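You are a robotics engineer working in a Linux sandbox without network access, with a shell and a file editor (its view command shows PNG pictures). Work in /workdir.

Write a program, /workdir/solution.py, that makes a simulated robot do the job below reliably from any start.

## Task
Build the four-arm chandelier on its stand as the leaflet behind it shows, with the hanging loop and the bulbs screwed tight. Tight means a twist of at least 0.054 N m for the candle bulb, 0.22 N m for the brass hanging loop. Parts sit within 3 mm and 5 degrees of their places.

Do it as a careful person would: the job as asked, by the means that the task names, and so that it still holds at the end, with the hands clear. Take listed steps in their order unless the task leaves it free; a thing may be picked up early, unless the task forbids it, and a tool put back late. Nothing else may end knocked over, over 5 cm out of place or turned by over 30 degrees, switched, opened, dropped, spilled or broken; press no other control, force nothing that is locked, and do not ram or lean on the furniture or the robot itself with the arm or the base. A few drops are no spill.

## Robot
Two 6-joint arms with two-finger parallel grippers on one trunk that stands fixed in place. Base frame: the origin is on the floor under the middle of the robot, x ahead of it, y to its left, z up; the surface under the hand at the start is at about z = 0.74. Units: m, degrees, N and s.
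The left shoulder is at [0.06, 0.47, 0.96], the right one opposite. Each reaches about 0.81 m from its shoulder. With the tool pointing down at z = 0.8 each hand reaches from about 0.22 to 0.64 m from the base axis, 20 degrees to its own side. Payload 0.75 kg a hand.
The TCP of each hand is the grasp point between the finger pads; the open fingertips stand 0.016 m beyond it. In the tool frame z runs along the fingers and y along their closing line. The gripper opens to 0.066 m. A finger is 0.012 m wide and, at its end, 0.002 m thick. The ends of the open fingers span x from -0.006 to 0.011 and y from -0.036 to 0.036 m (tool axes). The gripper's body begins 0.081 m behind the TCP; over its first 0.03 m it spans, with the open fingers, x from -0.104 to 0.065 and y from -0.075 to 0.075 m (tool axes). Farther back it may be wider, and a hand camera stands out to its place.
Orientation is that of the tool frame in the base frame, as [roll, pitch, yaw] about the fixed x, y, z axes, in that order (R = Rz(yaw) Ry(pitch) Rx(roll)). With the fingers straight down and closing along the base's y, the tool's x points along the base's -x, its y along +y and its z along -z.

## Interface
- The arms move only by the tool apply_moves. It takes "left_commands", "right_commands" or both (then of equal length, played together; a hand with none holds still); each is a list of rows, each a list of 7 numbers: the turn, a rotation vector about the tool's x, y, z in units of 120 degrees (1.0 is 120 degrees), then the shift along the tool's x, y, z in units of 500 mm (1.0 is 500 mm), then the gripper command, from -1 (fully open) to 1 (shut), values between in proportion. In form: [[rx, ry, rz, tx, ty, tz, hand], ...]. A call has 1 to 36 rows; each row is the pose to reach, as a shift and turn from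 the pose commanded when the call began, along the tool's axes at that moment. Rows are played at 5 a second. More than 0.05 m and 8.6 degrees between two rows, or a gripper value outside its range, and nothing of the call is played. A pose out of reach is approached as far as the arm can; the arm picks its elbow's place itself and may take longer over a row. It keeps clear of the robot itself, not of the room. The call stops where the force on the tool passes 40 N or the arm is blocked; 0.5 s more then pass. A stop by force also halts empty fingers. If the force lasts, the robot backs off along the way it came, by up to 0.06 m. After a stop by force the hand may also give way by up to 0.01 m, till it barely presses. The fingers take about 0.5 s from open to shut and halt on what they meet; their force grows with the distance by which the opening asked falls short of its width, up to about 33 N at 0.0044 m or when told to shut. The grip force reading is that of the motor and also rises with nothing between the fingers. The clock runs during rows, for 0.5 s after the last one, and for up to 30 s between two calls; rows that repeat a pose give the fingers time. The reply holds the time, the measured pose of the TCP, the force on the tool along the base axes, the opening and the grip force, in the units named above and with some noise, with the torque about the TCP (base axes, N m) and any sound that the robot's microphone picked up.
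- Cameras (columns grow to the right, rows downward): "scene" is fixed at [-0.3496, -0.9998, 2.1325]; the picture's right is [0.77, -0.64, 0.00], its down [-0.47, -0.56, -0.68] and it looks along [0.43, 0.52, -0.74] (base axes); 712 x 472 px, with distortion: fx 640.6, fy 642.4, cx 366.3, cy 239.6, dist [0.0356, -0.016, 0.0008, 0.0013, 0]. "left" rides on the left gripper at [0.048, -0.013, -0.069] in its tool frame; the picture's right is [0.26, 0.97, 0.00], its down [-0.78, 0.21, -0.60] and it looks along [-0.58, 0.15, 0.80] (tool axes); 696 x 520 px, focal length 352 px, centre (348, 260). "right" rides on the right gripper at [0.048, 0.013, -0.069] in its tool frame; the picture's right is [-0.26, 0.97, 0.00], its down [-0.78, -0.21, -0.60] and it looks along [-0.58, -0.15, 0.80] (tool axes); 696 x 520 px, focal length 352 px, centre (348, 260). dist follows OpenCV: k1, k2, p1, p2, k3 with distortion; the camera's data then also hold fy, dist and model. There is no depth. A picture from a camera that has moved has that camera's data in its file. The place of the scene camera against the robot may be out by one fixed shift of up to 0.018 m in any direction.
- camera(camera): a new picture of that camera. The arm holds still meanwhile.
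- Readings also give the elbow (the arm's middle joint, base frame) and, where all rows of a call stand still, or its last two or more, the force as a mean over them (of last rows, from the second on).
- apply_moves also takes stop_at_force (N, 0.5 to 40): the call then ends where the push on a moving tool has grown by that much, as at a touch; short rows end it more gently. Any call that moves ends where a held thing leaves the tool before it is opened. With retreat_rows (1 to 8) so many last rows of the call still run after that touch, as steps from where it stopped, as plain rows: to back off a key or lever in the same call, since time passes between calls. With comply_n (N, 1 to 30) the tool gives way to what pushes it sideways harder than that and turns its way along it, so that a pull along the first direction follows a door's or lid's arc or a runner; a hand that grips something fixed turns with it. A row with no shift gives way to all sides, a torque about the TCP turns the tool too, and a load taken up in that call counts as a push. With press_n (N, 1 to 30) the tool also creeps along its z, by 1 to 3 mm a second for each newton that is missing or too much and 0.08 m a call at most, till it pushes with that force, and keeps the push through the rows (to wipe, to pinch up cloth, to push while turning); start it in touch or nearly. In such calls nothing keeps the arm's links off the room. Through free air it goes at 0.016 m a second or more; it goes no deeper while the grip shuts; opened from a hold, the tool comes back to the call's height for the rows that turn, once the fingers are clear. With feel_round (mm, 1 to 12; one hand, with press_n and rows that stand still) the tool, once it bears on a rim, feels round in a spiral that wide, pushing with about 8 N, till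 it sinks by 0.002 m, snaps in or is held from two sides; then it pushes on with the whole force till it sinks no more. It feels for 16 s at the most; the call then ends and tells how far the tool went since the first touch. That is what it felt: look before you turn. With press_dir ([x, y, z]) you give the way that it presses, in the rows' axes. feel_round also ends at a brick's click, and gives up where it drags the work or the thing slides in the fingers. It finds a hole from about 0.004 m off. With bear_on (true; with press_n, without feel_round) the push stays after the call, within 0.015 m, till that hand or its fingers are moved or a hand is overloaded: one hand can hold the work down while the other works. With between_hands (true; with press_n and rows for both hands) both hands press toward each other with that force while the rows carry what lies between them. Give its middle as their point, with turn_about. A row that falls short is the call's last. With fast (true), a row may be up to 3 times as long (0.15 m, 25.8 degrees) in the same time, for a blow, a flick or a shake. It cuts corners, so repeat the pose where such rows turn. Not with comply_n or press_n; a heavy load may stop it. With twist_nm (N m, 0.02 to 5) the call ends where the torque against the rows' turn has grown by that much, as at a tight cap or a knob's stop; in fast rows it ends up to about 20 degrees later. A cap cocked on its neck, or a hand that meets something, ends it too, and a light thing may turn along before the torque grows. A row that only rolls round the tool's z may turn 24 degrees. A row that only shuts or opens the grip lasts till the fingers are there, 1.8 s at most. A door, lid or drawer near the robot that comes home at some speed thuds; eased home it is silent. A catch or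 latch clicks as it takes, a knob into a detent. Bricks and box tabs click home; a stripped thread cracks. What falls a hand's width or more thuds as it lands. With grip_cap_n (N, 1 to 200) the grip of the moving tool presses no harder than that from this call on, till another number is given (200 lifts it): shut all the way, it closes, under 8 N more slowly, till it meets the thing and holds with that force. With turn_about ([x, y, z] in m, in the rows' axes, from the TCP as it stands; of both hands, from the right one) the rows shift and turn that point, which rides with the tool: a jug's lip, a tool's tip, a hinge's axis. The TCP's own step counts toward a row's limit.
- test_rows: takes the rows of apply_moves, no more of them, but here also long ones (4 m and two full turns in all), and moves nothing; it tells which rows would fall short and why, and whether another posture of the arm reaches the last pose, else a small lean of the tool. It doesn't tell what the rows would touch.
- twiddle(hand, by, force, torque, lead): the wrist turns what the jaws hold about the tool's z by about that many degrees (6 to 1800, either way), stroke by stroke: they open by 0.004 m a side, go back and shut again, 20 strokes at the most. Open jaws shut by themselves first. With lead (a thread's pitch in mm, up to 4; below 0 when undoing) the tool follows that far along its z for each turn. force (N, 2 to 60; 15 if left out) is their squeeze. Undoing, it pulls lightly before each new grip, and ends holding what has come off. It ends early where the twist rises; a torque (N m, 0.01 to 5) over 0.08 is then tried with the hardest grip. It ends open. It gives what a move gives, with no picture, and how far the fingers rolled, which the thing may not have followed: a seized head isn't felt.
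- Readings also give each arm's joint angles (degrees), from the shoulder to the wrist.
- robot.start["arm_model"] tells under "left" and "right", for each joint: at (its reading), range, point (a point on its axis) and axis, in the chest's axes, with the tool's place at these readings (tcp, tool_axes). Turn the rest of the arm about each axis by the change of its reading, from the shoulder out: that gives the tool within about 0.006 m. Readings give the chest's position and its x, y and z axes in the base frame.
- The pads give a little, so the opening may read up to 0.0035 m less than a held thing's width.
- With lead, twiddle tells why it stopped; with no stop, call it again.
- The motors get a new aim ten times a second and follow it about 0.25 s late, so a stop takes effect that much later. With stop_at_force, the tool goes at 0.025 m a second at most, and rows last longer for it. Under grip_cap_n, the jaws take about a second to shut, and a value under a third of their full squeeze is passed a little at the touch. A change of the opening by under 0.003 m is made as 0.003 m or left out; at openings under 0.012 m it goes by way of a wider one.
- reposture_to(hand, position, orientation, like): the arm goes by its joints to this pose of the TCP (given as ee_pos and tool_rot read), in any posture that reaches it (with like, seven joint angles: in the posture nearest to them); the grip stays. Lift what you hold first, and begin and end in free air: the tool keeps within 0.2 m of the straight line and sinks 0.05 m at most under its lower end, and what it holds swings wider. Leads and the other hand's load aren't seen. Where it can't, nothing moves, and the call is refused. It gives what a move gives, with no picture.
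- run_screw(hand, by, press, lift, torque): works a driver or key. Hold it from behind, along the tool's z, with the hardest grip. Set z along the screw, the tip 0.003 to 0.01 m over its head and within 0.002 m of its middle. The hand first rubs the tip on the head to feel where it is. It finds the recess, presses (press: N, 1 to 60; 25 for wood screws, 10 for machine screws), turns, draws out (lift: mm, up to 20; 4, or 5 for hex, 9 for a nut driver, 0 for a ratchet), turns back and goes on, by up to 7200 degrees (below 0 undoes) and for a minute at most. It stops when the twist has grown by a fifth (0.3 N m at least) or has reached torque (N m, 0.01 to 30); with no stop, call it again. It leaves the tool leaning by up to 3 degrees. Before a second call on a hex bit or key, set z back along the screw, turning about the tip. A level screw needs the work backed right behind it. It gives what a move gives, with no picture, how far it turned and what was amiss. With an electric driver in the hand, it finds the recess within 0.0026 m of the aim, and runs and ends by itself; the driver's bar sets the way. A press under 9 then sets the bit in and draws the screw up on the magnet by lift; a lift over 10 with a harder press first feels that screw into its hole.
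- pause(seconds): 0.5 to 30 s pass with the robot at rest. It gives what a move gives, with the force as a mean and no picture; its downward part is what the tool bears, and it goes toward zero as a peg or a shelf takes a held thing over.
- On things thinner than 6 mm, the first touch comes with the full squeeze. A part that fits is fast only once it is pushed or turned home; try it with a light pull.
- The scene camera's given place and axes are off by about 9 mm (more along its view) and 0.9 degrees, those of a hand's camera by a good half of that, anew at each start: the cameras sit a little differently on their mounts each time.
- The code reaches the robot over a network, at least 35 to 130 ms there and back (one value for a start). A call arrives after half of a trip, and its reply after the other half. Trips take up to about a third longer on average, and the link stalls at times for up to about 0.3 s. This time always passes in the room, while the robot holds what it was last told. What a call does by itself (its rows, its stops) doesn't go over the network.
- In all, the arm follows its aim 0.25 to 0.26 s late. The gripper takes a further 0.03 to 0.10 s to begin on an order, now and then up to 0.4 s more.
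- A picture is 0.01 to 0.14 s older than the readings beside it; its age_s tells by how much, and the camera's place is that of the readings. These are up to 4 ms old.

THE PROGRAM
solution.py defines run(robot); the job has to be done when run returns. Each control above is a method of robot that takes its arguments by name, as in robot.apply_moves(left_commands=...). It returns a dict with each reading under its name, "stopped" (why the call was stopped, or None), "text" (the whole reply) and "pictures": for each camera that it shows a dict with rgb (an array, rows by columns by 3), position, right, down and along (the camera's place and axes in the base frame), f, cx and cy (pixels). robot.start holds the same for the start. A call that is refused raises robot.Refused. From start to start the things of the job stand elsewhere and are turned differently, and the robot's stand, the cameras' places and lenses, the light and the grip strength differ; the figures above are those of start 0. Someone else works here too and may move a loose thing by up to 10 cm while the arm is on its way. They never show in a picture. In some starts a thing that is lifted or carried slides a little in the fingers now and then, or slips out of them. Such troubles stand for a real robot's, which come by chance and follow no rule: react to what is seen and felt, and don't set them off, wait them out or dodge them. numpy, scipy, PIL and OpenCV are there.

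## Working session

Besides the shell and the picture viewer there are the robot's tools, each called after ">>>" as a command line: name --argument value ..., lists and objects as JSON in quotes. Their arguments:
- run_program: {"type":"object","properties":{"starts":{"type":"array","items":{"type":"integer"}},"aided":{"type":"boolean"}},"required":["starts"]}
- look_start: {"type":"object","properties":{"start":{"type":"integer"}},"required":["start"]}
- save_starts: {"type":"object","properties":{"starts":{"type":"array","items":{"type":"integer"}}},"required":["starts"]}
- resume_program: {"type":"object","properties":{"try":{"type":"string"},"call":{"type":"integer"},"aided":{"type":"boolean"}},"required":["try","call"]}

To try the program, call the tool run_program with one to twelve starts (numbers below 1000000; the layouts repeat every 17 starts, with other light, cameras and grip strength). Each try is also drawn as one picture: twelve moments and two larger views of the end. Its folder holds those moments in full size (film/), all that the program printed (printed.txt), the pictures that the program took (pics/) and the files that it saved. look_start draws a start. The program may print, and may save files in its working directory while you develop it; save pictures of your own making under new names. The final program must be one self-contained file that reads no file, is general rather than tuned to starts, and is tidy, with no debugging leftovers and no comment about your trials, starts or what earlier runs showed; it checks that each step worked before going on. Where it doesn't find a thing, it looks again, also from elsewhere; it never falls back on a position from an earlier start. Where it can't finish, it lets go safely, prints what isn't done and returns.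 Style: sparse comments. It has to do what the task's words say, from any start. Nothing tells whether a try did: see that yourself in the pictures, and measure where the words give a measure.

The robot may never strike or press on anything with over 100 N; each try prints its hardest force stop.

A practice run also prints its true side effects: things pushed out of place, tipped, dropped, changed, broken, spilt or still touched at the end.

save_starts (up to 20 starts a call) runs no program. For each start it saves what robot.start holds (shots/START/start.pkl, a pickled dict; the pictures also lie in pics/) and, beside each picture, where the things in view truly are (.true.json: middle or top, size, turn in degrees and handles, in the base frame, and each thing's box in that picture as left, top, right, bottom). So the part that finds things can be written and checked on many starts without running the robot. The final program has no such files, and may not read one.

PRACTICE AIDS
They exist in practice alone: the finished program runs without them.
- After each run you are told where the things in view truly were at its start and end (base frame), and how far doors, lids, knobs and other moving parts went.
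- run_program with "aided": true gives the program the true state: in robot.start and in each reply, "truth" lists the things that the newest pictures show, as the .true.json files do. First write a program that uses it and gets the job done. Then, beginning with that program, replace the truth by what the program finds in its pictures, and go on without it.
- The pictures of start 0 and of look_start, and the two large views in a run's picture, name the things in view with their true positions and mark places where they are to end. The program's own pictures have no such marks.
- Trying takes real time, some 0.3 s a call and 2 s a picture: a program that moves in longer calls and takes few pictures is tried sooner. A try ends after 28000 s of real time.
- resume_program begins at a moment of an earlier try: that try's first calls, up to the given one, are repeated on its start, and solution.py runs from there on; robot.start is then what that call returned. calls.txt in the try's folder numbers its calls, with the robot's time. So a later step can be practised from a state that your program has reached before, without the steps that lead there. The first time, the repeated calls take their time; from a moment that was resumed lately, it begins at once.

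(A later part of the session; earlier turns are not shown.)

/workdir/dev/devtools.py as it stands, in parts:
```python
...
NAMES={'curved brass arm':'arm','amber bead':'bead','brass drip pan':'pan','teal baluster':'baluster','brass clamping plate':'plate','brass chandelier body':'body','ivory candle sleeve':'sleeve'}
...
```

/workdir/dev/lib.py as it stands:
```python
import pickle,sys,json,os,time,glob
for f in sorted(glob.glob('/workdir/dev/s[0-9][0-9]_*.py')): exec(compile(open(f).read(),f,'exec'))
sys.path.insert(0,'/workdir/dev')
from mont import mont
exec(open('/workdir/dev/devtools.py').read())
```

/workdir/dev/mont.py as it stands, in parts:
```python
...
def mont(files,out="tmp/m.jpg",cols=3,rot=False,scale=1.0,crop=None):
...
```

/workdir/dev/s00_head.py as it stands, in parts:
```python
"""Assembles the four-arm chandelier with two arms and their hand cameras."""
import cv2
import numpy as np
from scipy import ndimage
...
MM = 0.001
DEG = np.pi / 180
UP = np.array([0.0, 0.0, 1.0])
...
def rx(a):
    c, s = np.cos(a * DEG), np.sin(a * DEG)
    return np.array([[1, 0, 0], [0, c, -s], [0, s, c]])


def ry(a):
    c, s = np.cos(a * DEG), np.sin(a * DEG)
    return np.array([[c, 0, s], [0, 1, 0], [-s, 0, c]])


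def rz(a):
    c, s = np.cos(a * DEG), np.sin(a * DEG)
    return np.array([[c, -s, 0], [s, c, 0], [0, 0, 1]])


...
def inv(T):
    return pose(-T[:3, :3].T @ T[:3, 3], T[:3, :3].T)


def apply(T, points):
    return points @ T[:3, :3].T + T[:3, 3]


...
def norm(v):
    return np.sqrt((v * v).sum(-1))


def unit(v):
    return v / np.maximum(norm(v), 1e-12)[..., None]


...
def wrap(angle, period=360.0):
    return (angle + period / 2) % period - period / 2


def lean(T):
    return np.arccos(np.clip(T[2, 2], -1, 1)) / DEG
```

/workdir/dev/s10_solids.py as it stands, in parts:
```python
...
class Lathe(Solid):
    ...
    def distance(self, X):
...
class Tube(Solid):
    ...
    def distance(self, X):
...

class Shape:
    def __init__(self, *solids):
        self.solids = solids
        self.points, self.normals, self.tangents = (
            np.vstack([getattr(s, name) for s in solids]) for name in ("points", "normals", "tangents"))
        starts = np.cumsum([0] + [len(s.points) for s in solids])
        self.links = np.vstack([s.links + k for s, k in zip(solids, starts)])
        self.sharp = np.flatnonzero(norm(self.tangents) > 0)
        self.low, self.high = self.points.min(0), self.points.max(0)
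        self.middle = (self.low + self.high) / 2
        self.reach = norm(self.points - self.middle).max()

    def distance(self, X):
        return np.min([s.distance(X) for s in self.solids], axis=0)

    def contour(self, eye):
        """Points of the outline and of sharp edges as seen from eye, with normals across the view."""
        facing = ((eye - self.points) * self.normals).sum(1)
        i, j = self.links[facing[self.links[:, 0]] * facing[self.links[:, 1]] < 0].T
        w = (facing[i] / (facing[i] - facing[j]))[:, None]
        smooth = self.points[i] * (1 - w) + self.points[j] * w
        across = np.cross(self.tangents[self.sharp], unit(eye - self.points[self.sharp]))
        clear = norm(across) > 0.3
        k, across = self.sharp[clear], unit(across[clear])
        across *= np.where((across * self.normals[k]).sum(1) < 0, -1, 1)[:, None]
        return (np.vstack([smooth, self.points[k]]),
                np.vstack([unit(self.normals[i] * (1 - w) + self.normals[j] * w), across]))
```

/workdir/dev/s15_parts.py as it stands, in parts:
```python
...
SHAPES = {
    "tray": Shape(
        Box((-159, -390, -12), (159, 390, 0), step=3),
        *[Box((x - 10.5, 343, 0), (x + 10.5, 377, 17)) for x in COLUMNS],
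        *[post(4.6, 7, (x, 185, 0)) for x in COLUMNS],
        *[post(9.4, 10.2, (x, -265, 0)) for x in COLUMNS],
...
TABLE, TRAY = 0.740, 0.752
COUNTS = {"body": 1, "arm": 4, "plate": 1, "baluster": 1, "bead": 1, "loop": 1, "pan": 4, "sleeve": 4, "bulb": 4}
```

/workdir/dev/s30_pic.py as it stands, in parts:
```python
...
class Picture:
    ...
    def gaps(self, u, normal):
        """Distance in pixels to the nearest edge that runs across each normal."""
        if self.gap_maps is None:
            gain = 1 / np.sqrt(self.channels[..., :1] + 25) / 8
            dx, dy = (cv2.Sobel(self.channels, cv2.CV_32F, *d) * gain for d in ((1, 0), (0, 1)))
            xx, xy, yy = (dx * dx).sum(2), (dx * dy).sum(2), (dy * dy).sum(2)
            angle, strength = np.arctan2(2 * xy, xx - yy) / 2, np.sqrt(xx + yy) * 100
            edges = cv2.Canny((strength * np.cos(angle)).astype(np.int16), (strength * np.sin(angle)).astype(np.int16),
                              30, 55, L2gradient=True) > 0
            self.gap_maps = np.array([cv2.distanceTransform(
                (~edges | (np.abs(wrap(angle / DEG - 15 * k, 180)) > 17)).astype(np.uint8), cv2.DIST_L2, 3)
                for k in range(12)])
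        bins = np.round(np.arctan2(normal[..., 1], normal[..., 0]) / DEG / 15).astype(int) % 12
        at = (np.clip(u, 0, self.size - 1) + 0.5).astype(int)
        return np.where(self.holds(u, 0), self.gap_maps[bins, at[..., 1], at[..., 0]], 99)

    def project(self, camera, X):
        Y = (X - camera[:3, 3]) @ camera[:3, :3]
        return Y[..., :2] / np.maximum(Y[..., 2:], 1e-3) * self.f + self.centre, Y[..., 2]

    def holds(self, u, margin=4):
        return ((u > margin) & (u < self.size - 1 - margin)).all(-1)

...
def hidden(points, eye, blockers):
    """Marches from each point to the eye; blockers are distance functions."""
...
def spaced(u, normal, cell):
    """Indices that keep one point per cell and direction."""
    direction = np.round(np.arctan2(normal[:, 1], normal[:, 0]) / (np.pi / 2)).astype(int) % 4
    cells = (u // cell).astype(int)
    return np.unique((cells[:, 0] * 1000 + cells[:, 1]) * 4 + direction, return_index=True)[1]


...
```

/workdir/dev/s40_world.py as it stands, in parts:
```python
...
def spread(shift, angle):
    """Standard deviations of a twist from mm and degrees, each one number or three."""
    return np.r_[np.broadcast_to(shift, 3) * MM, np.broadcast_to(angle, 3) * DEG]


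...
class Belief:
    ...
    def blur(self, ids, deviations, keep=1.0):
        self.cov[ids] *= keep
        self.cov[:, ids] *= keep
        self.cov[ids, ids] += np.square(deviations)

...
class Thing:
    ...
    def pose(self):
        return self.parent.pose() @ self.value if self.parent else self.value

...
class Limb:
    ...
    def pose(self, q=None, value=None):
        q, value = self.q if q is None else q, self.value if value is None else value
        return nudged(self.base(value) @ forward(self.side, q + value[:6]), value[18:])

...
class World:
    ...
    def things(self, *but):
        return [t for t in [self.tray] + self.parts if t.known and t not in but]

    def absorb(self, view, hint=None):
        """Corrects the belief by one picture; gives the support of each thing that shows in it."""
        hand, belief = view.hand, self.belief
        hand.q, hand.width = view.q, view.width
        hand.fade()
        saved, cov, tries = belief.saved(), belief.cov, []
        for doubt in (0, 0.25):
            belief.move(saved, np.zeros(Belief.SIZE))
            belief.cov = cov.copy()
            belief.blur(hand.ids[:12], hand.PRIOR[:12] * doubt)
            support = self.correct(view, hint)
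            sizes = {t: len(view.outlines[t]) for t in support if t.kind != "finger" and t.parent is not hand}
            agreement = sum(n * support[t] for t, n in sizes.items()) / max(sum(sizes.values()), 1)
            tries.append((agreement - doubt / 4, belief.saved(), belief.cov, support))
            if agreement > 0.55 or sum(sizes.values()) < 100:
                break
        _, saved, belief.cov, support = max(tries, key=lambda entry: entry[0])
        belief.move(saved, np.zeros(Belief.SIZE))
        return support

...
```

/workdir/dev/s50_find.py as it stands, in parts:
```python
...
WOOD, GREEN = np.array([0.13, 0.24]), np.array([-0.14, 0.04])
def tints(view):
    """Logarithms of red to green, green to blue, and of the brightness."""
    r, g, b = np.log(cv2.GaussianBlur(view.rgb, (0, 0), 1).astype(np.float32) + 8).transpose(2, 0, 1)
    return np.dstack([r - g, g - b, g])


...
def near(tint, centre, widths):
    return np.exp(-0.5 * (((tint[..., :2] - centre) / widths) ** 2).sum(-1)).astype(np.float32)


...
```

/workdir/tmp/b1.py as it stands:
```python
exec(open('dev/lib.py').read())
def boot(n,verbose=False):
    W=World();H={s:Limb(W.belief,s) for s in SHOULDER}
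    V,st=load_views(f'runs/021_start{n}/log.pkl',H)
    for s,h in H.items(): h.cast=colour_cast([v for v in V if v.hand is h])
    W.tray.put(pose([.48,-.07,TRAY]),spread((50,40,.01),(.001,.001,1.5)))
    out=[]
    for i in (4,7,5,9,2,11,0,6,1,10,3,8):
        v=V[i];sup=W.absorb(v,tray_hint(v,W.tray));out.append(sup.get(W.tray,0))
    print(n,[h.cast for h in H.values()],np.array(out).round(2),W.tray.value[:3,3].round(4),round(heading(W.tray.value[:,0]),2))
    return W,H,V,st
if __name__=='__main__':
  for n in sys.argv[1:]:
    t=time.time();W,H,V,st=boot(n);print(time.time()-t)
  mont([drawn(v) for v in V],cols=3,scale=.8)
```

```bash
cd /workdir; python - <<'E'
s=open('dev/s00_head.py').read()
s=s.replace('import cv2\n','from functools import cached_property, lru_cache\n\nimport cv2\n')
open('dev/s00_head.py','w').write(s)
s=open('dev/s10_solids.py').read()
s=s.replace('''    def contour(self, eye):''','''    @cached_property
    def skin(self):
        """Points about 3 mm apart all over the surface."""
        sheets = []
        for solid in self.solids:
            box = zip(solid.points.min(0) - 2 * MM, solid.points.max(0) + 3 * MM)
            X = np.mgrid[tuple(slice(a, b, 3 * MM) for a, b in box)].reshape(3, -1).T
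            X = X[np.abs(solid.distance(X)) < 1.7 * MM]
            slope = np.transpose([solid.distance(X + d) - solid.distance(X - d) for d in np.eye(3) * 0.6 * MM])
            sheets.append(X - unit(slope) * solid.distance(X)[:, None])
        return np.vstack(sheets)

    @cached_property
    def hull(self):
        return farthest(self.points[ConvexHull(self.points).vertices], 150)

    def contour(self, eye):''')
s=s.replace('''class Shape:
''','''def farthest(points, count):
    """So many of the points, spread evenly."""
    chosen, gaps = [], norm(points - points.mean(0)) + 1
    for _ in range(count):
        chosen.append(gaps.argmax())
        gaps = np.minimum(gaps, norm(points - points[chosen[-1]]))
    return points[chosen]


class Shape:
''')
open('dev/s10_solids.py','w').write(s)
s=open('dev/s30_pic.py').read()
s=s.replace('''            self.gap_maps = np.array([cv2.distanceTransform(
                (~edges | (np.abs(wrap(angle / DEG - 15 * k, 180)) > 17)).astype(np.uint8), cv2.DIST_L2, 3)
                for k in range(12)])
''','''            blanks = (~edges | (np.abs(wrap(angle / DEG - 15 * k, 180)) > 17) for k in range(12))
            self.gap_maps = np.array([cv2.convertScaleAbs(cv2.distanceTransform(b.astype(np.uint8), cv2.DIST_L2, 3), alpha=4)
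                                      for b in blanks])
''').replace("self.gap_maps[bins, at[..., 1], at[..., 0]], 99)","self.gap_maps[bins, at[..., 1], at[..., 0]] / 4, 99)")
open('dev/s30_pic.py','w').write(s)
E
cat >> dev/s50_find.py <<'E'


def ramp(x, low, high):
    return np.clip((x - low) / (high - low), 0, 1)


def paints(view):
    """For each paint, how much every second pixel looks like it."""
    tint = tints(view)[::2, ::2] - [*view.hand.cast, 0]
    red, yellow, light = tint.transpose(2, 0, 1)
    wood = near(tint, WOOD, (0.03, 0.04)) > 0.5
    light = light - (np.median(light[wood]) if wood.sum() > 500 else 5.1)
    white = ramp(-np.abs(red - 0.01), -0.08, -0.05) * ramp(-np.abs(yellow - 0.06), -0.18, -0.13) * ramp(light, -0.6, -0.3)
    brass = np.maximum(ramp(yellow - 0.5 * red, 0.24, 0.36) * ramp(red, -0.1, -0.02), 0.8 * ramp(light, 0.25, 0.4))
    black = ramp(-light, 0.6, 0.9)
    return {"white": white, "brass": brass, "arm": np.maximum(brass, black),
            "body": np.max([brass, black, ramp(red - 0.3 * yellow, 0.1, 0.15)], axis=0),
            "teal": ramp(-red, 0.25, 0.4) * ramp(-yellow, -0.2, -0.1),
            "amber": ramp(red, 0.2, 0.32) * ramp(yellow, 0.5, 0.8)}


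def sphere(count):
    z = np.linspace(-1, 1, count + 2)[1:-1]
    angle = np.arange(count) * np.pi * (3 - 5 ** 0.5)
    return np.c_[np.cos(angle) * np.sqrt(1 - z * z), np.sin(angle) * np.sqrt(1 - z * z), z]


SIGHTS = sphere(160)


@lru_cache(None)
def stencil(kind, sight):
    """Edge points, their normals and points within the outline, as seen from one side."""
    shape, way = SHAPES[kind], SIGHTS[sight]
    eye, across = shape.middle + 0.3 * way, np.linalg.svd(way[None])[2][1:].T
    X, N = shape.contour(eye)
    keep = spaced(X @ across + 0.3, N @ across, shape.reach / 25)
    keep = keep[~hidden(X[keep], eye, [shape.distance])]
    edges = farthest(np.c_[X[keep], N[keep] * 2 * MM], 80)
    skin = shape.skin[np.argsort(-shape.skin @ way)]
    skin = skin[spaced(skin @ across + 0.3, np.ones((len(skin), 2)), shape.reach / 20)]
    margin = cKDTree(X[keep] @ across).query(skin @ across)[0]
    return edges[:, :3], edges[:, 3:], farthest(skin[margin >= np.median(margin)], 24)


@lru_cache(None)
def rests(kind):
    """The ways in which a part can lie on level ground, standing first."""
    shape, rng, found = SHAPES[kind], np.random.default_rng(0), [ry(1.0 if kind == "arm" else 0)]
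    arms = shape.hull - shape.skin.mean(0)
    for R in LYING[kind]:
        for size in np.geomspace(6, 0.3, 12):
            tries = Rotation.from_rotvec(rng.normal(size=(40, 3)) * [1, 1, 0] * size * DEG).as_matrix() @ R
            R = max([R, *tries], key=lambda R: (arms @ R[2]).min())
        found.append(R)
    return found


class Finder:
    """Looks for parts in a set of views whose cameras are known."""
    STEP = 5 * MM

    def __init__(self, world, views):
        self.world, self.views = world, views
        self.cameras = [v.camera() for v in views]
        self.paints = [{name: (255 * p).astype(np.uint8) for name, p in paints(v).items()} for v in views]
        self.free = [self.beside_fingers(v, c) for v, c in zip(views, self.cameras)]
        for thing in world.things(world.tray):
            self.cover(thing)

    @staticmethod
    def beside_fingers(view, camera):
        pixels = np.mgrid[:view.size[1]:4, :view.size[0]:4][::-1].transpose(1, 2, 0)
        rays = np.insert((pixels - view.centre) / view.f, 2, 1, axis=2)
        fingers = view.fingers()
        free = np.min([fingers(apply(camera, rays * depth)) for depth in np.arange(0.012, 0.11, 0.004)], axis=0) > MM
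        return free.repeat(2, 0).repeat(2, 1).astype(np.uint8)

    def cover(self, thing):
        for view, camera, free in zip(self.views, self.cameras, self.free):
            u, depth = view.project(camera, apply(thing.pose(), thing.shape.skin))
            u, depth = u[view.holds(u, 0)], depth[view.holds(u, 0)]
            if len(u):
                mask = np.zeros_like(free)
                mask[tuple((u[:, ::-1] / 2).astype(int).T)] = 1
                size = int(min(2 * MM * view.f / np.median(depth), 15))
                free[cv2.morphologyEx(mask, cv2.MORPH_CLOSE, np.ones((size | 1,) * 2, np.uint8)) > 0] = 0

    def read(self, k, image, u):
        at = (np.clip(u, 0, self.views[k].size - 2) / 2 + 0.25).astype(int)
        return image[at[..., 1], at[..., 0]] * self.views[k].holds(u)

    def painted(self, kind, X):
        """How well all views agree that the part's paint is at these points."""
        seen, total = 0, 0.2
        for k, view in enumerate(self.views):
            u = view.project(self.cameras[k], X)[0]
            free = self.read(k, self.free[k], u)
            paint = cv2.blur(cv2.dilate(self.paints[k][PAINT[kind]] * self.free[k], np.ones((3, 3))), (3, 3))
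            seen, total = seen + free * self.read(k, paint, u) / 255, total + free
        return seen / total

    def likeness(self, kind, poses, blur=None):
        """Scores poses by paint, and by edges within blur of the outline's if that is given."""
        middles = poses[:, :3, :3] @ SHAPES[kind].middle + poses[:, :3, 3]
        sums = np.zeros((4, len(poses)))
        for k, (view, camera) in enumerate(zip(self.views, self.cameras)):
            u, depth = view.project(camera, middles)
            shown = np.flatnonzero(view.holds(u, -20) & (depth > 0.03))
            if not len(shown):
                continue
            T, weight = poses[shown], np.minimum(0.35 / depth[shown], 1.5) ** 2
            sights = (np.einsum("ni,nij->nj", camera[:3, 3] - middles[shown], T[:, :3, :3]) @ SIGHTS.T).argmax(1)
            used, index = np.unique(sights, return_inverse=True)
            edges, normals, faces = (np.array(a) for a in zip(*[stencil(kind, s) for s in used]))
            turns = T[:, :3, :3].transpose(0, 2, 1)
            u = view.project(camera, faces[index] @ turns + T[:, None, :3, 3])[0]
            free = self.read(k, self.free[k], u)
            sums[:2, shown] += weight * np.mean([free * self.read(k, self.paints[k][PAINT[kind]], u) / 255, free], axis=2)
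            if blur:
                u, depth = view.project(camera, edges[index] @ turns + T[:, None, :3, 3])
                gaps = view.gaps(u, normals[index] @ (turns @ camera[:3, :2]))
                free = self.read(k, self.free[k], u)
                close = np.exp(-0.5 * gaps ** 2 / (0.9 ** 2 + (blur * view.f / np.maximum(depth, 0.03)) ** 2))
                sums[2:, shown] += weight * np.mean([free * close, free], axis=2)
        paint, edges = sums[0::2] / (sums[1::2] + 0.15)
        return edges * ramp(paint, -0.2, 0.8) if blur else paint

    def grounded(self, kind, turns, points):
        """Poses with the part's core over these points and its lowest point on the tray or the table."""
        poses = np.tile(np.eye(4), (len(points), 1, 1))
        poses[:, :3, :3], poses[:, :3, 3] = turns, points - turns @ (np.array(CORE[kind]) * MM)
        for T in np.array_split(poses, len(poses) // 2000 + 1):
            X = SHAPES[kind].hull @ T[:, :3, :3].transpose(0, 2, 1) + T[:, None, :3, 3]
            T[:, 2, 3] += (self.world.ground(X) - X[..., 2]).max(1)
        return poses

    def guesses(self, kind, rest, grid):
        core = rest[2] @ (np.array(CORE[kind]) * MM) - (SHAPES[kind].hull @ rest[2]).min()
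        grid = grid + UP * (self.world.ground(grid) + core - grid[:, 2])[:, None]
        paint = self.painted(kind, grid)
        grid = grid[np.argsort(-paint)[:min((paint > 0.45).sum(), 1200)]]
        period = SYMMETRY.get(kind, 0) if abs(rest[2, 2]) > 0.99 else 180 if kind == "sleeve" else 360
        yaws = np.arange(0, max(period, 1), 7.5 if kind in ("arm", "body") else 15)
        inside, outward = self.world.tray_edge(grid)
        brink = np.abs(inside) < SHAPES[kind].reach
        poses = [np.zeros((0, 4, 4))]
        for tilt in (0,) if kind == "body" else (0, 11, 22, 33):
            chosen = brink | (tilt == 0)
            if chosen.any():
                tilts = Rotation.from_rotvec(np.cross(UP, outward[chosen]) * tilt * DEG).as_matrix()
                for yaw in yaws:
                    T = self.grounded(kind, tilts @ rz(yaw) @ rest, grid[chosen])
                    poses.append(T[self.likeness(kind, T) > 0.5])
        return np.vstack(poses)

    def refined(self, kind, T):
        rng, middle = np.random.default_rng(0), SHAPES[kind].middle
        for size in (1, 0.6, 0.35):
            twists = rng.normal(size=(120, 6)) * spread((3, 3, 1), (3, 3, 6)) * size
            twists[0] = 0
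            poses = np.tile(T, (120, 1, 1))
            poses[:, :3, :3] = Rotation.from_rotvec(twists[:, 3:]).as_matrix() @ T[:3, :3]
            poses[:, :3, 3] = apply(T, middle) + twists[:, :3] - poses[:, :3, :3] @ middle
            scores = self.likeness(kind, poses, 1.5 * MM * size)
            T = poses[scores.argmax()]
        return scores.max(), T

    def candidates(self, kind, lying, grid, count):
        poses = np.vstack([self.guesses(kind, rest, grid) for rest in (rests(kind)[1:] if lying else rests(kind)[:1])]
                          + [np.zeros((0, 4, 4))])
        scores = np.concatenate([self.likeness(kind, T, 2.2 * MM) for T in np.array_split(poses, len(poses) // 2000 + 1)])
        middles, found = poses[:, :3, :3] @ SHAPES[kind].middle + poses[:, :3, 3], []
        while len(found) < count and scores.max(initial=0) > 0.3:
            best = scores.argmax()
            found.append((*self.refined(kind, poses[best]), kind))
            scores[norm(middles - middles[best]) < 0.4 * SHAPES[kind].reach] = 0
        return found
E
cat >> dev/s15_parts.py <<'E'
SYMMETRY = {"body": 90, "arm": 360, "loop": 180}
PAINT = {"body": "body", "arm": "arm", "plate": "brass", "baluster": "teal", "bead": "amber", "loop": "brass",
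         "pan": "brass", "sleeve": "white", "bulb": "white"}
CORE = {"body": (0, 0, 70), "arm": (91.1, 0, 55), "plate": (12, 0, 8), "baluster": (0, 0, 22), "bead": (0, 0, 15),
        "loop": (0, 0, 9), "pan": (18, 0, 7), "sleeve": (0, 0, 20), "bulb": (0, 0, 55)}
LYING = {"body": [], "arm": [rx(90), rx(-90)], "plate": [rx(180)], "baluster": [rx(90)], "bead": [rx(90)],
         "loop": [rx(100)], "pan": [rx(180)], "sleeve": [rx(90)], "bulb": [rx(80)]}
E
python - <<'E'
s=open('/workdir/dev/s40_world.py').read()
s=s.replace('''    def absorb(self, view, hint=None):''','''    def tray_edge(self, X):
        """How far points lie within the tray's nearest edge, and the way out over it."""
        local = apply(inv(self.tray.pose()), X)[..., :2]
        depth = self.tray.shape.high[:2] - np.abs(local)
        return depth.min(-1), (np.sign(local) * (depth == depth.min(-1)[..., None])) @ self.tray.pose()[:3, :2].T

    def ground(self, X):
        local = apply(inv(self.tray.pose()), X)[..., :2]
        return np.where((np.abs(local) < self.tray.shape.high[:2]).all(-1), TRAY, TABLE)

    def absorb(self, view, hint=None):''')
open('/workdir/dev/s40_world.py','w').write(s)
E
cat > tmp/b3.py <<'E'
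exec(open('tmp/b1.py').read().split('if __name__')[0])
for k in COUNTS: print(k,len(SHAPES[k].skin),[np.round(R[2],2) for R in rests(k)])
n=sys.argv[1]
W,H,V,st=boot(n)
t=time.time();F=Finder(W,V);print('init',time.time()-t)
grid=apply(W.tray.pose(),np.mgrid[-.21:.27:.005,-.53:.5:.005,0:1].reshape(3,-1).T)
TT=[(NAMES[t['name']],np.array(t['centre']),t['tilt']) for t in st['truth'] if t['name'] in NAMES]
for k in COUNTS:
  for ly in (0,1):
    t=time.time();C=F.candidates(k,ly,grid,COUNTS[k]+3);print(k,ly,round(time.time()-t,1))
    for s,T,_ in C:
        m=apply(T,SHAPES[k].middle);nn=min(TT,key=lambda e:norm(e[1]-m))
        print('   %.2f'%s,m,round(lean(T)),(nn[0],round(norm(nn[1]-m)*1000),nn[2]) if norm(nn[1]-m)<.03 else '')
ims=[]
for k in (0,7):
    P=F.paints[k];ims+=[V[k].rgb[::2,::2,::-1]]+[np.dstack([P[c]*F.free[k]]*3) for c in ('white','brass','body')]
mont(ims,cols=4,rot=True)
E
python tmp/b3.py 7
```

```text
body 9654 [array([-0.,  0.,  1.])]
arm 1109 [array([-0.02,  0.  ,  1.  ]), array([ 0.12,  0.99, -0.12]), array([ 0.12, -0.99, -0.12])]
plate 672 [array([-0.,  0.,  1.]), array([-0.  ,  0.01, -1.  ])]
baluster 1029 [array([-0.,  0.,  1.]), array([-0.05,  0.91, -0.41])]
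bead 511 [array([-0.,  0.,  1.]), array([-0.18,  0.91, -0.38])]
loop 468 [array([-0.,  0.,  1.]), array([ 0.04,  0.97, -0.26])]
pan 727 [array([-0.,  0.,  1.]), array([ 0.,  0., -1.])]
sleeve 742 [array([-0.,  0.,  1.]), array([-0.07,  1.  , -0.  ])]
bulb 898 [array([-0.,  0.,  1.]), array([-0.06,  0.98,  0.2 ])]
7 [array([-0.015, -0.015]), array([0.015, 0.   ])] [0.7  0.71 0.71 0.63 0.67 0.74 0.59 0.7  0.62 0.6  0.68 0.61] [ 0.44  -0.06   0.752] -0.48
init 0.27520322799682617
body 0 1.5
   0.66 [ 0.491 -0.061  0.848] 0 ('body', 7, 0)
body 1 0.0
arm 0 7.3
   0.61 [0.551 0.251 0.794] 2 ('arm', 6, 1)
   0.61 [0.478 0.252 0.795] 2 ('arm', 6, 1)
   0.62 [0.418 0.252 0.796] 2 ('arm', 7, 1)
   0.39 [0.291 0.228 0.794] 8 ('arm', 6, 10)
   0.36 [0.553 0.166 0.793] 2 
   0.31 [ 0.183 -0.531  0.78 ] 7 
   0.23 [ 0.274 -0.016  0.783] 2 
arm 1 11.4
   0.22 [0.559 0.25  0.778] 131 ('arm', 17, 1)
   0.22 [0.226 0.034 0.758] 104 
plate 0 0.5
   0.65 [0.273 0.038 0.757] 18 ('plate', 7, 22)
   0.56 [ 0.567 -0.18   0.761] 10 ('pan', 9, 0)
   0.54 [ 0.437 -0.246  0.76 ] 5 ('pan', 8, 0)
   0.52 [ 0.437 -0.245  0.759] 5 ('pan', 8, 0)
plate 1 0.4
   0.56 [0.274 0.038 0.755] 169 ('plate', 6, 22)
   0.59 [ 0.435 -0.244  0.759] 177 ('pan', 8, 0)
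   0.60 [ 0.569 -0.18   0.757] 176 ('pan', 8, 0)
   0.60 [ 0.357 -0.054  0.76 ] 177 ('pan', 7, 0)
baluster 0 0.2
   0.73 [0.374 0.131 0.777] 1 ('baluster', 6, 0)
baluster 1 0.5
   0.38 [0.369 0.13  0.771] 111 ('baluster', 11, 0)
bead 0 0.2
   0.63 [ 0.284 -0.112  0.767] 2 ('bead', 6, 0)
   0.49 [ 0.285 -0.112  0.766] 34 ('bead', 6, 0)
   0.46 [ 0.285 -0.111  0.769] 17 ('bead', 6, 0)
   0.50 [ 0.284 -0.112  0.768] 34 ('bead', 6, 0)
bead 1 0.7
   0.54 [ 0.285 -0.11   0.768] 105 ('bead', 5, 0)
   0.55 [ 0.285 -0.112  0.767] 110 ('bead', 6, 0)
   0.55 [ 0.284 -0.112  0.768] 89 ('bead', 7, 0)
   0.56 [ 0.283 -0.111  0.769] 100 ('bead', 7, 0)
loop 0 2.0
   0.68 [0.555 0.138 0.775] 1 
   0.30 [0.277 0.193 0.777] 3 
   0.26 [0.272 0.051 0.777] 4 ('plate', 24, 22)
   0.26 [ 0.276 -0.118  0.777] 11 ('bead', 19, 0)
loop 1 3.1
   0.26 [ 0.562 -0.179  0.761] 103 ('pan', 12, 0)
   0.29 [ 0.28  -0.118  0.761] 79 ('bead', 14, 0)
   0.26 [0.278 0.038 0.755] 79 ('plate', 4, 22)
   0.26 [ 0.565 -0.182  0.766] 86 ('pan', 13, 0)
pan 0 0.5
   0.66 [ 0.358 -0.054  0.759] 2 ('pan', 6, 0)
   0.65 [ 0.436 -0.245  0.757] 2 ('pan', 9, 0)
   0.44 [0.273 0.039 0.754] 11 ('plate', 6, 22)
   0.53 [ 0.566 -0.181  0.761] 7 ('pan', 10, 0)
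   0.61 [ 0.567 -0.181  0.758] 1 ('pan', 9, 0)
pan 1 0.6
   0.51 [ 0.436 -0.245  0.759] 169 ('pan', 8, 0)
   0.50 [0.274 0.038 0.757] 155 ('plate', 6, 22)
   0.44 [ 0.567 -0.181  0.765] 173 ('pan', 12, 0)
   0.47 [ 0.358 -0.057  0.761] 174 ('pan', 9, 0)
   0.48 [ 0.569 -0.18   0.761] 176 ('pan', 7, 0)
   0.45 [ 0.568 -0.18   0.765] 174 ('pan', 10, 0)
   0.31 [ 0.566 -0.182  0.773] 163 ('pan', 18, 0)
sleeve 0 0.5
   0.57 [ 0.474 -0.325  0.772] 3 ('sleeve', 8, 0)
   0.26 [0.691 0.174 0.76 ] 8 
   0.27 [0.682 0.156 0.76 ] 10 
   0.26 [0.68  0.166 0.761] 7 
   0.24 [0.703 0.17  0.759] 3 
   0.27 [0.686 0.169 0.763] 7 
   0.25 [0.687 0.175 0.761] 3 
sleeve 1 2.0
   0.64 [ 0.432 -0.481  0.753] 89 ('sleeve', 10, 90)
   0.70 [ 0.539 -0.477  0.752] 89 ('sleeve', 11, 90)
   0.56 [ 0.626 -0.349  0.751] 91 ('sleeve', 11, 90)
   0.42 [0.675 0.143 0.755] 89 
   0.41 [ 0.534 -0.473  0.765] 92 ('sleeve', 18, 90)
   0.45 [ 0.43  -0.474  0.762] 102 ('sleeve', 13, 90)
   0.44 [ 0.651 -0.159  0.754] 92 
bulb 0 0.6
   0.68 [ 0.474 -0.396  0.799] 1 
   0.64 [ 0.549 -0.396  0.798] 1 
   0.58 [ 0.324 -0.396  0.799] 4 
   0.27 [0.683 0.167 0.788] 3 
   0.27 [0.693 0.162 0.788] 7 
   0.25 [0.689 0.034 0.79 ] 7 
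   0.25 [0.669 0.178 0.786] 2 
bulb 1 5.2
   0.70 [ 0.374 -0.498  0.758] 88 
   0.46 [ 0.361 -0.505  0.757] 83 
   0.30 [0.667 0.154 0.757] 77 
   0.31 [0.692 0.182 0.758] 78 
   0.30 [ 0.557 -0.396  0.791] 45 
   0.32 [ 0.643 -0.101  0.762] 63 
   0.30 [0.651 0.171 0.779] 41 
```

View /workdir/tmp/m.jpg

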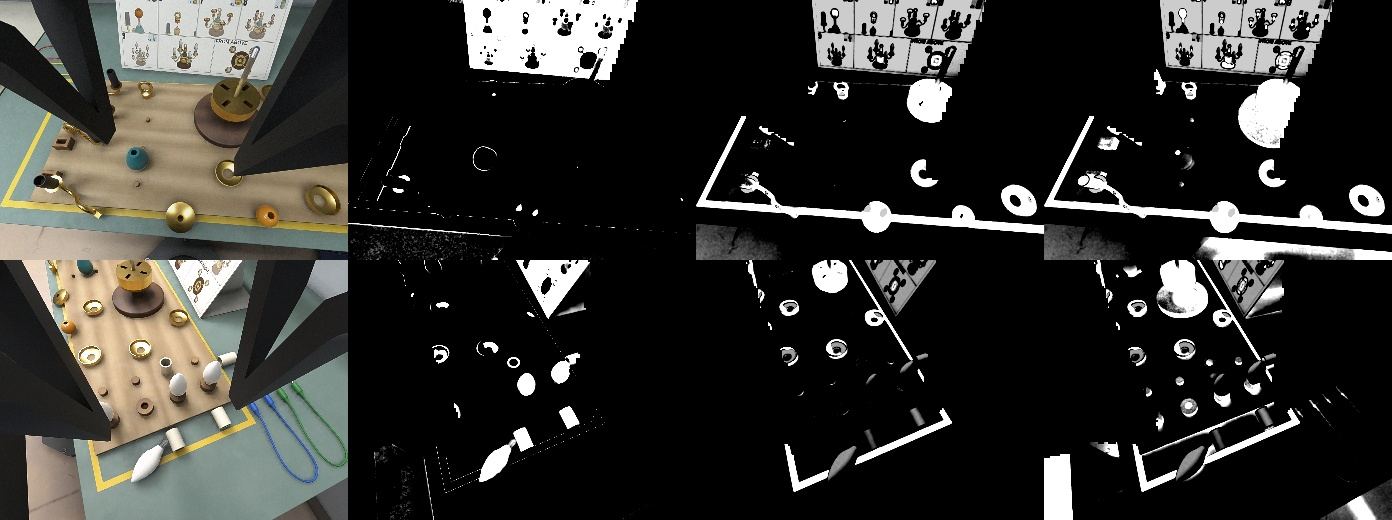

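```bash
cd /workdir; cat > tmp/b4.py <<'E'
exec(open('tmp/b1.py').read().split('if __name__')[0])
from scipy.optimize import minimize
ims=[]
for n in sys.argv[1:]:
    W,H,V,st=boot(n);F=Finder(W,V)
    M=[]
    for v,f in zip(V,F.free):
        t=tints(v)[::2,::2]-[*v.hand.cast,0];wood=near(t,WOOD,(.03,.04))>.5
        l=t[...,2]-(np.median(t[...,2][wood]) if wood.sum()>500 else 5.1)
        m=((np.abs(t[...,0])<.07)&(l>.12)).astype(np.uint8);m=cv2.morphologyEx(m,cv2.MORPH_CLOSE,np.ones((9,9)))
        M.append((m*2.-1)*f)
    def quad(p):
        return apply(W.tray.pose()@pose([p[0],p[1],-.012],rz(p[2]*100)@ry(p[3]*100)),np.array([[0,-1,0],[0,1,0],[0,1,1],[0,-1,1]])*[1,p[4]/2,p[5]])
    def cost(p):
        s=0
        for v,c,m in zip(V,F.cameras,M):
            u,d=v.project(c,quad(p))
            if d.min()<.02: continue
            k=np.zeros(m.shape,np.uint8);cv2.fillPoly(k,[(u*8).astype(np.int32)],255,cv2.LINE_AA,4);s-=(k*m).sum()/255
        return s
    p=np.array([.2,.05,0,.18,.38,.27])
    for _ in range(2): p=minimize(cost,p,method='Nelder-Mead',options=dict(initial_simplex=np.vstack([p,p+np.eye(6)*.03]),maxfev=500)).x
    print('   LEAF',p.round(3),'body',st['truth'][0]['centre'])
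    for i in (1,7,10):
        im=V[i].rgb[:,:,::-1].copy();cv2.polylines(im,[V[i].project(F.cameras[i],quad(p))[0].astype(np.int32)],True,(255,0,255),1);ims.append(im)
mont(ims[:12],cols=3,rot=True,scale=.7)
E
python tmp/b4.py 7 3 2 1 0 4 5 6 9 13 14 15 | grep LEAF
```

```text
   LEAF [ 0.213  0.083 -0.041  0.199  0.416  0.288] body [0.495, -0.055, 0.848]
   LEAF [ 0.218 -0.113  0.056  0.28   0.417  0.295] body [0.495, -0.055, 0.848]
   LEAF [ 0.207 -0.098  0.04   0.229  0.416  0.289] body [0.586, -0.065, 0.848]
   LEAF [0.239 0.068 0.069 0.224 0.411 0.284] body [0.495, -0.105, 0.848]
   LEAF [ 0.208  0.014 -0.067  0.261  0.419  0.293] body [0.365, -0.016, 0.848]
   LEAF [ 0.245 -0.055  0.091  0.227  0.417  0.286] body [0.495, -0.055, 0.848]
   LEAF [ 0.248  0.062 -0.021  0.195  0.419  0.283] body [0.488, -0.07, 0.848]
   LEAF [ 0.221 -0.023 -0.096  0.303  0.419  0.298] body [0.483, -0.081, 0.848]
   LEAF [ 0.239  0.02  -0.118  0.256  0.418  0.291] body [0.594, -0.048, 0.848]
   LEAF [ 0.24  -0.043 -0.093  0.293  0.418  0.298] body [0.49, -0.053, 0.848]
   LEAF [0.23  0.021 0.059 0.275 0.417 0.294] body [0.495, -0.055, 0.848]
   LEAF [ 0.23   0.063 -0.03   0.221  0.415  0.287] body [0.499, -0.022, 0.848]
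```

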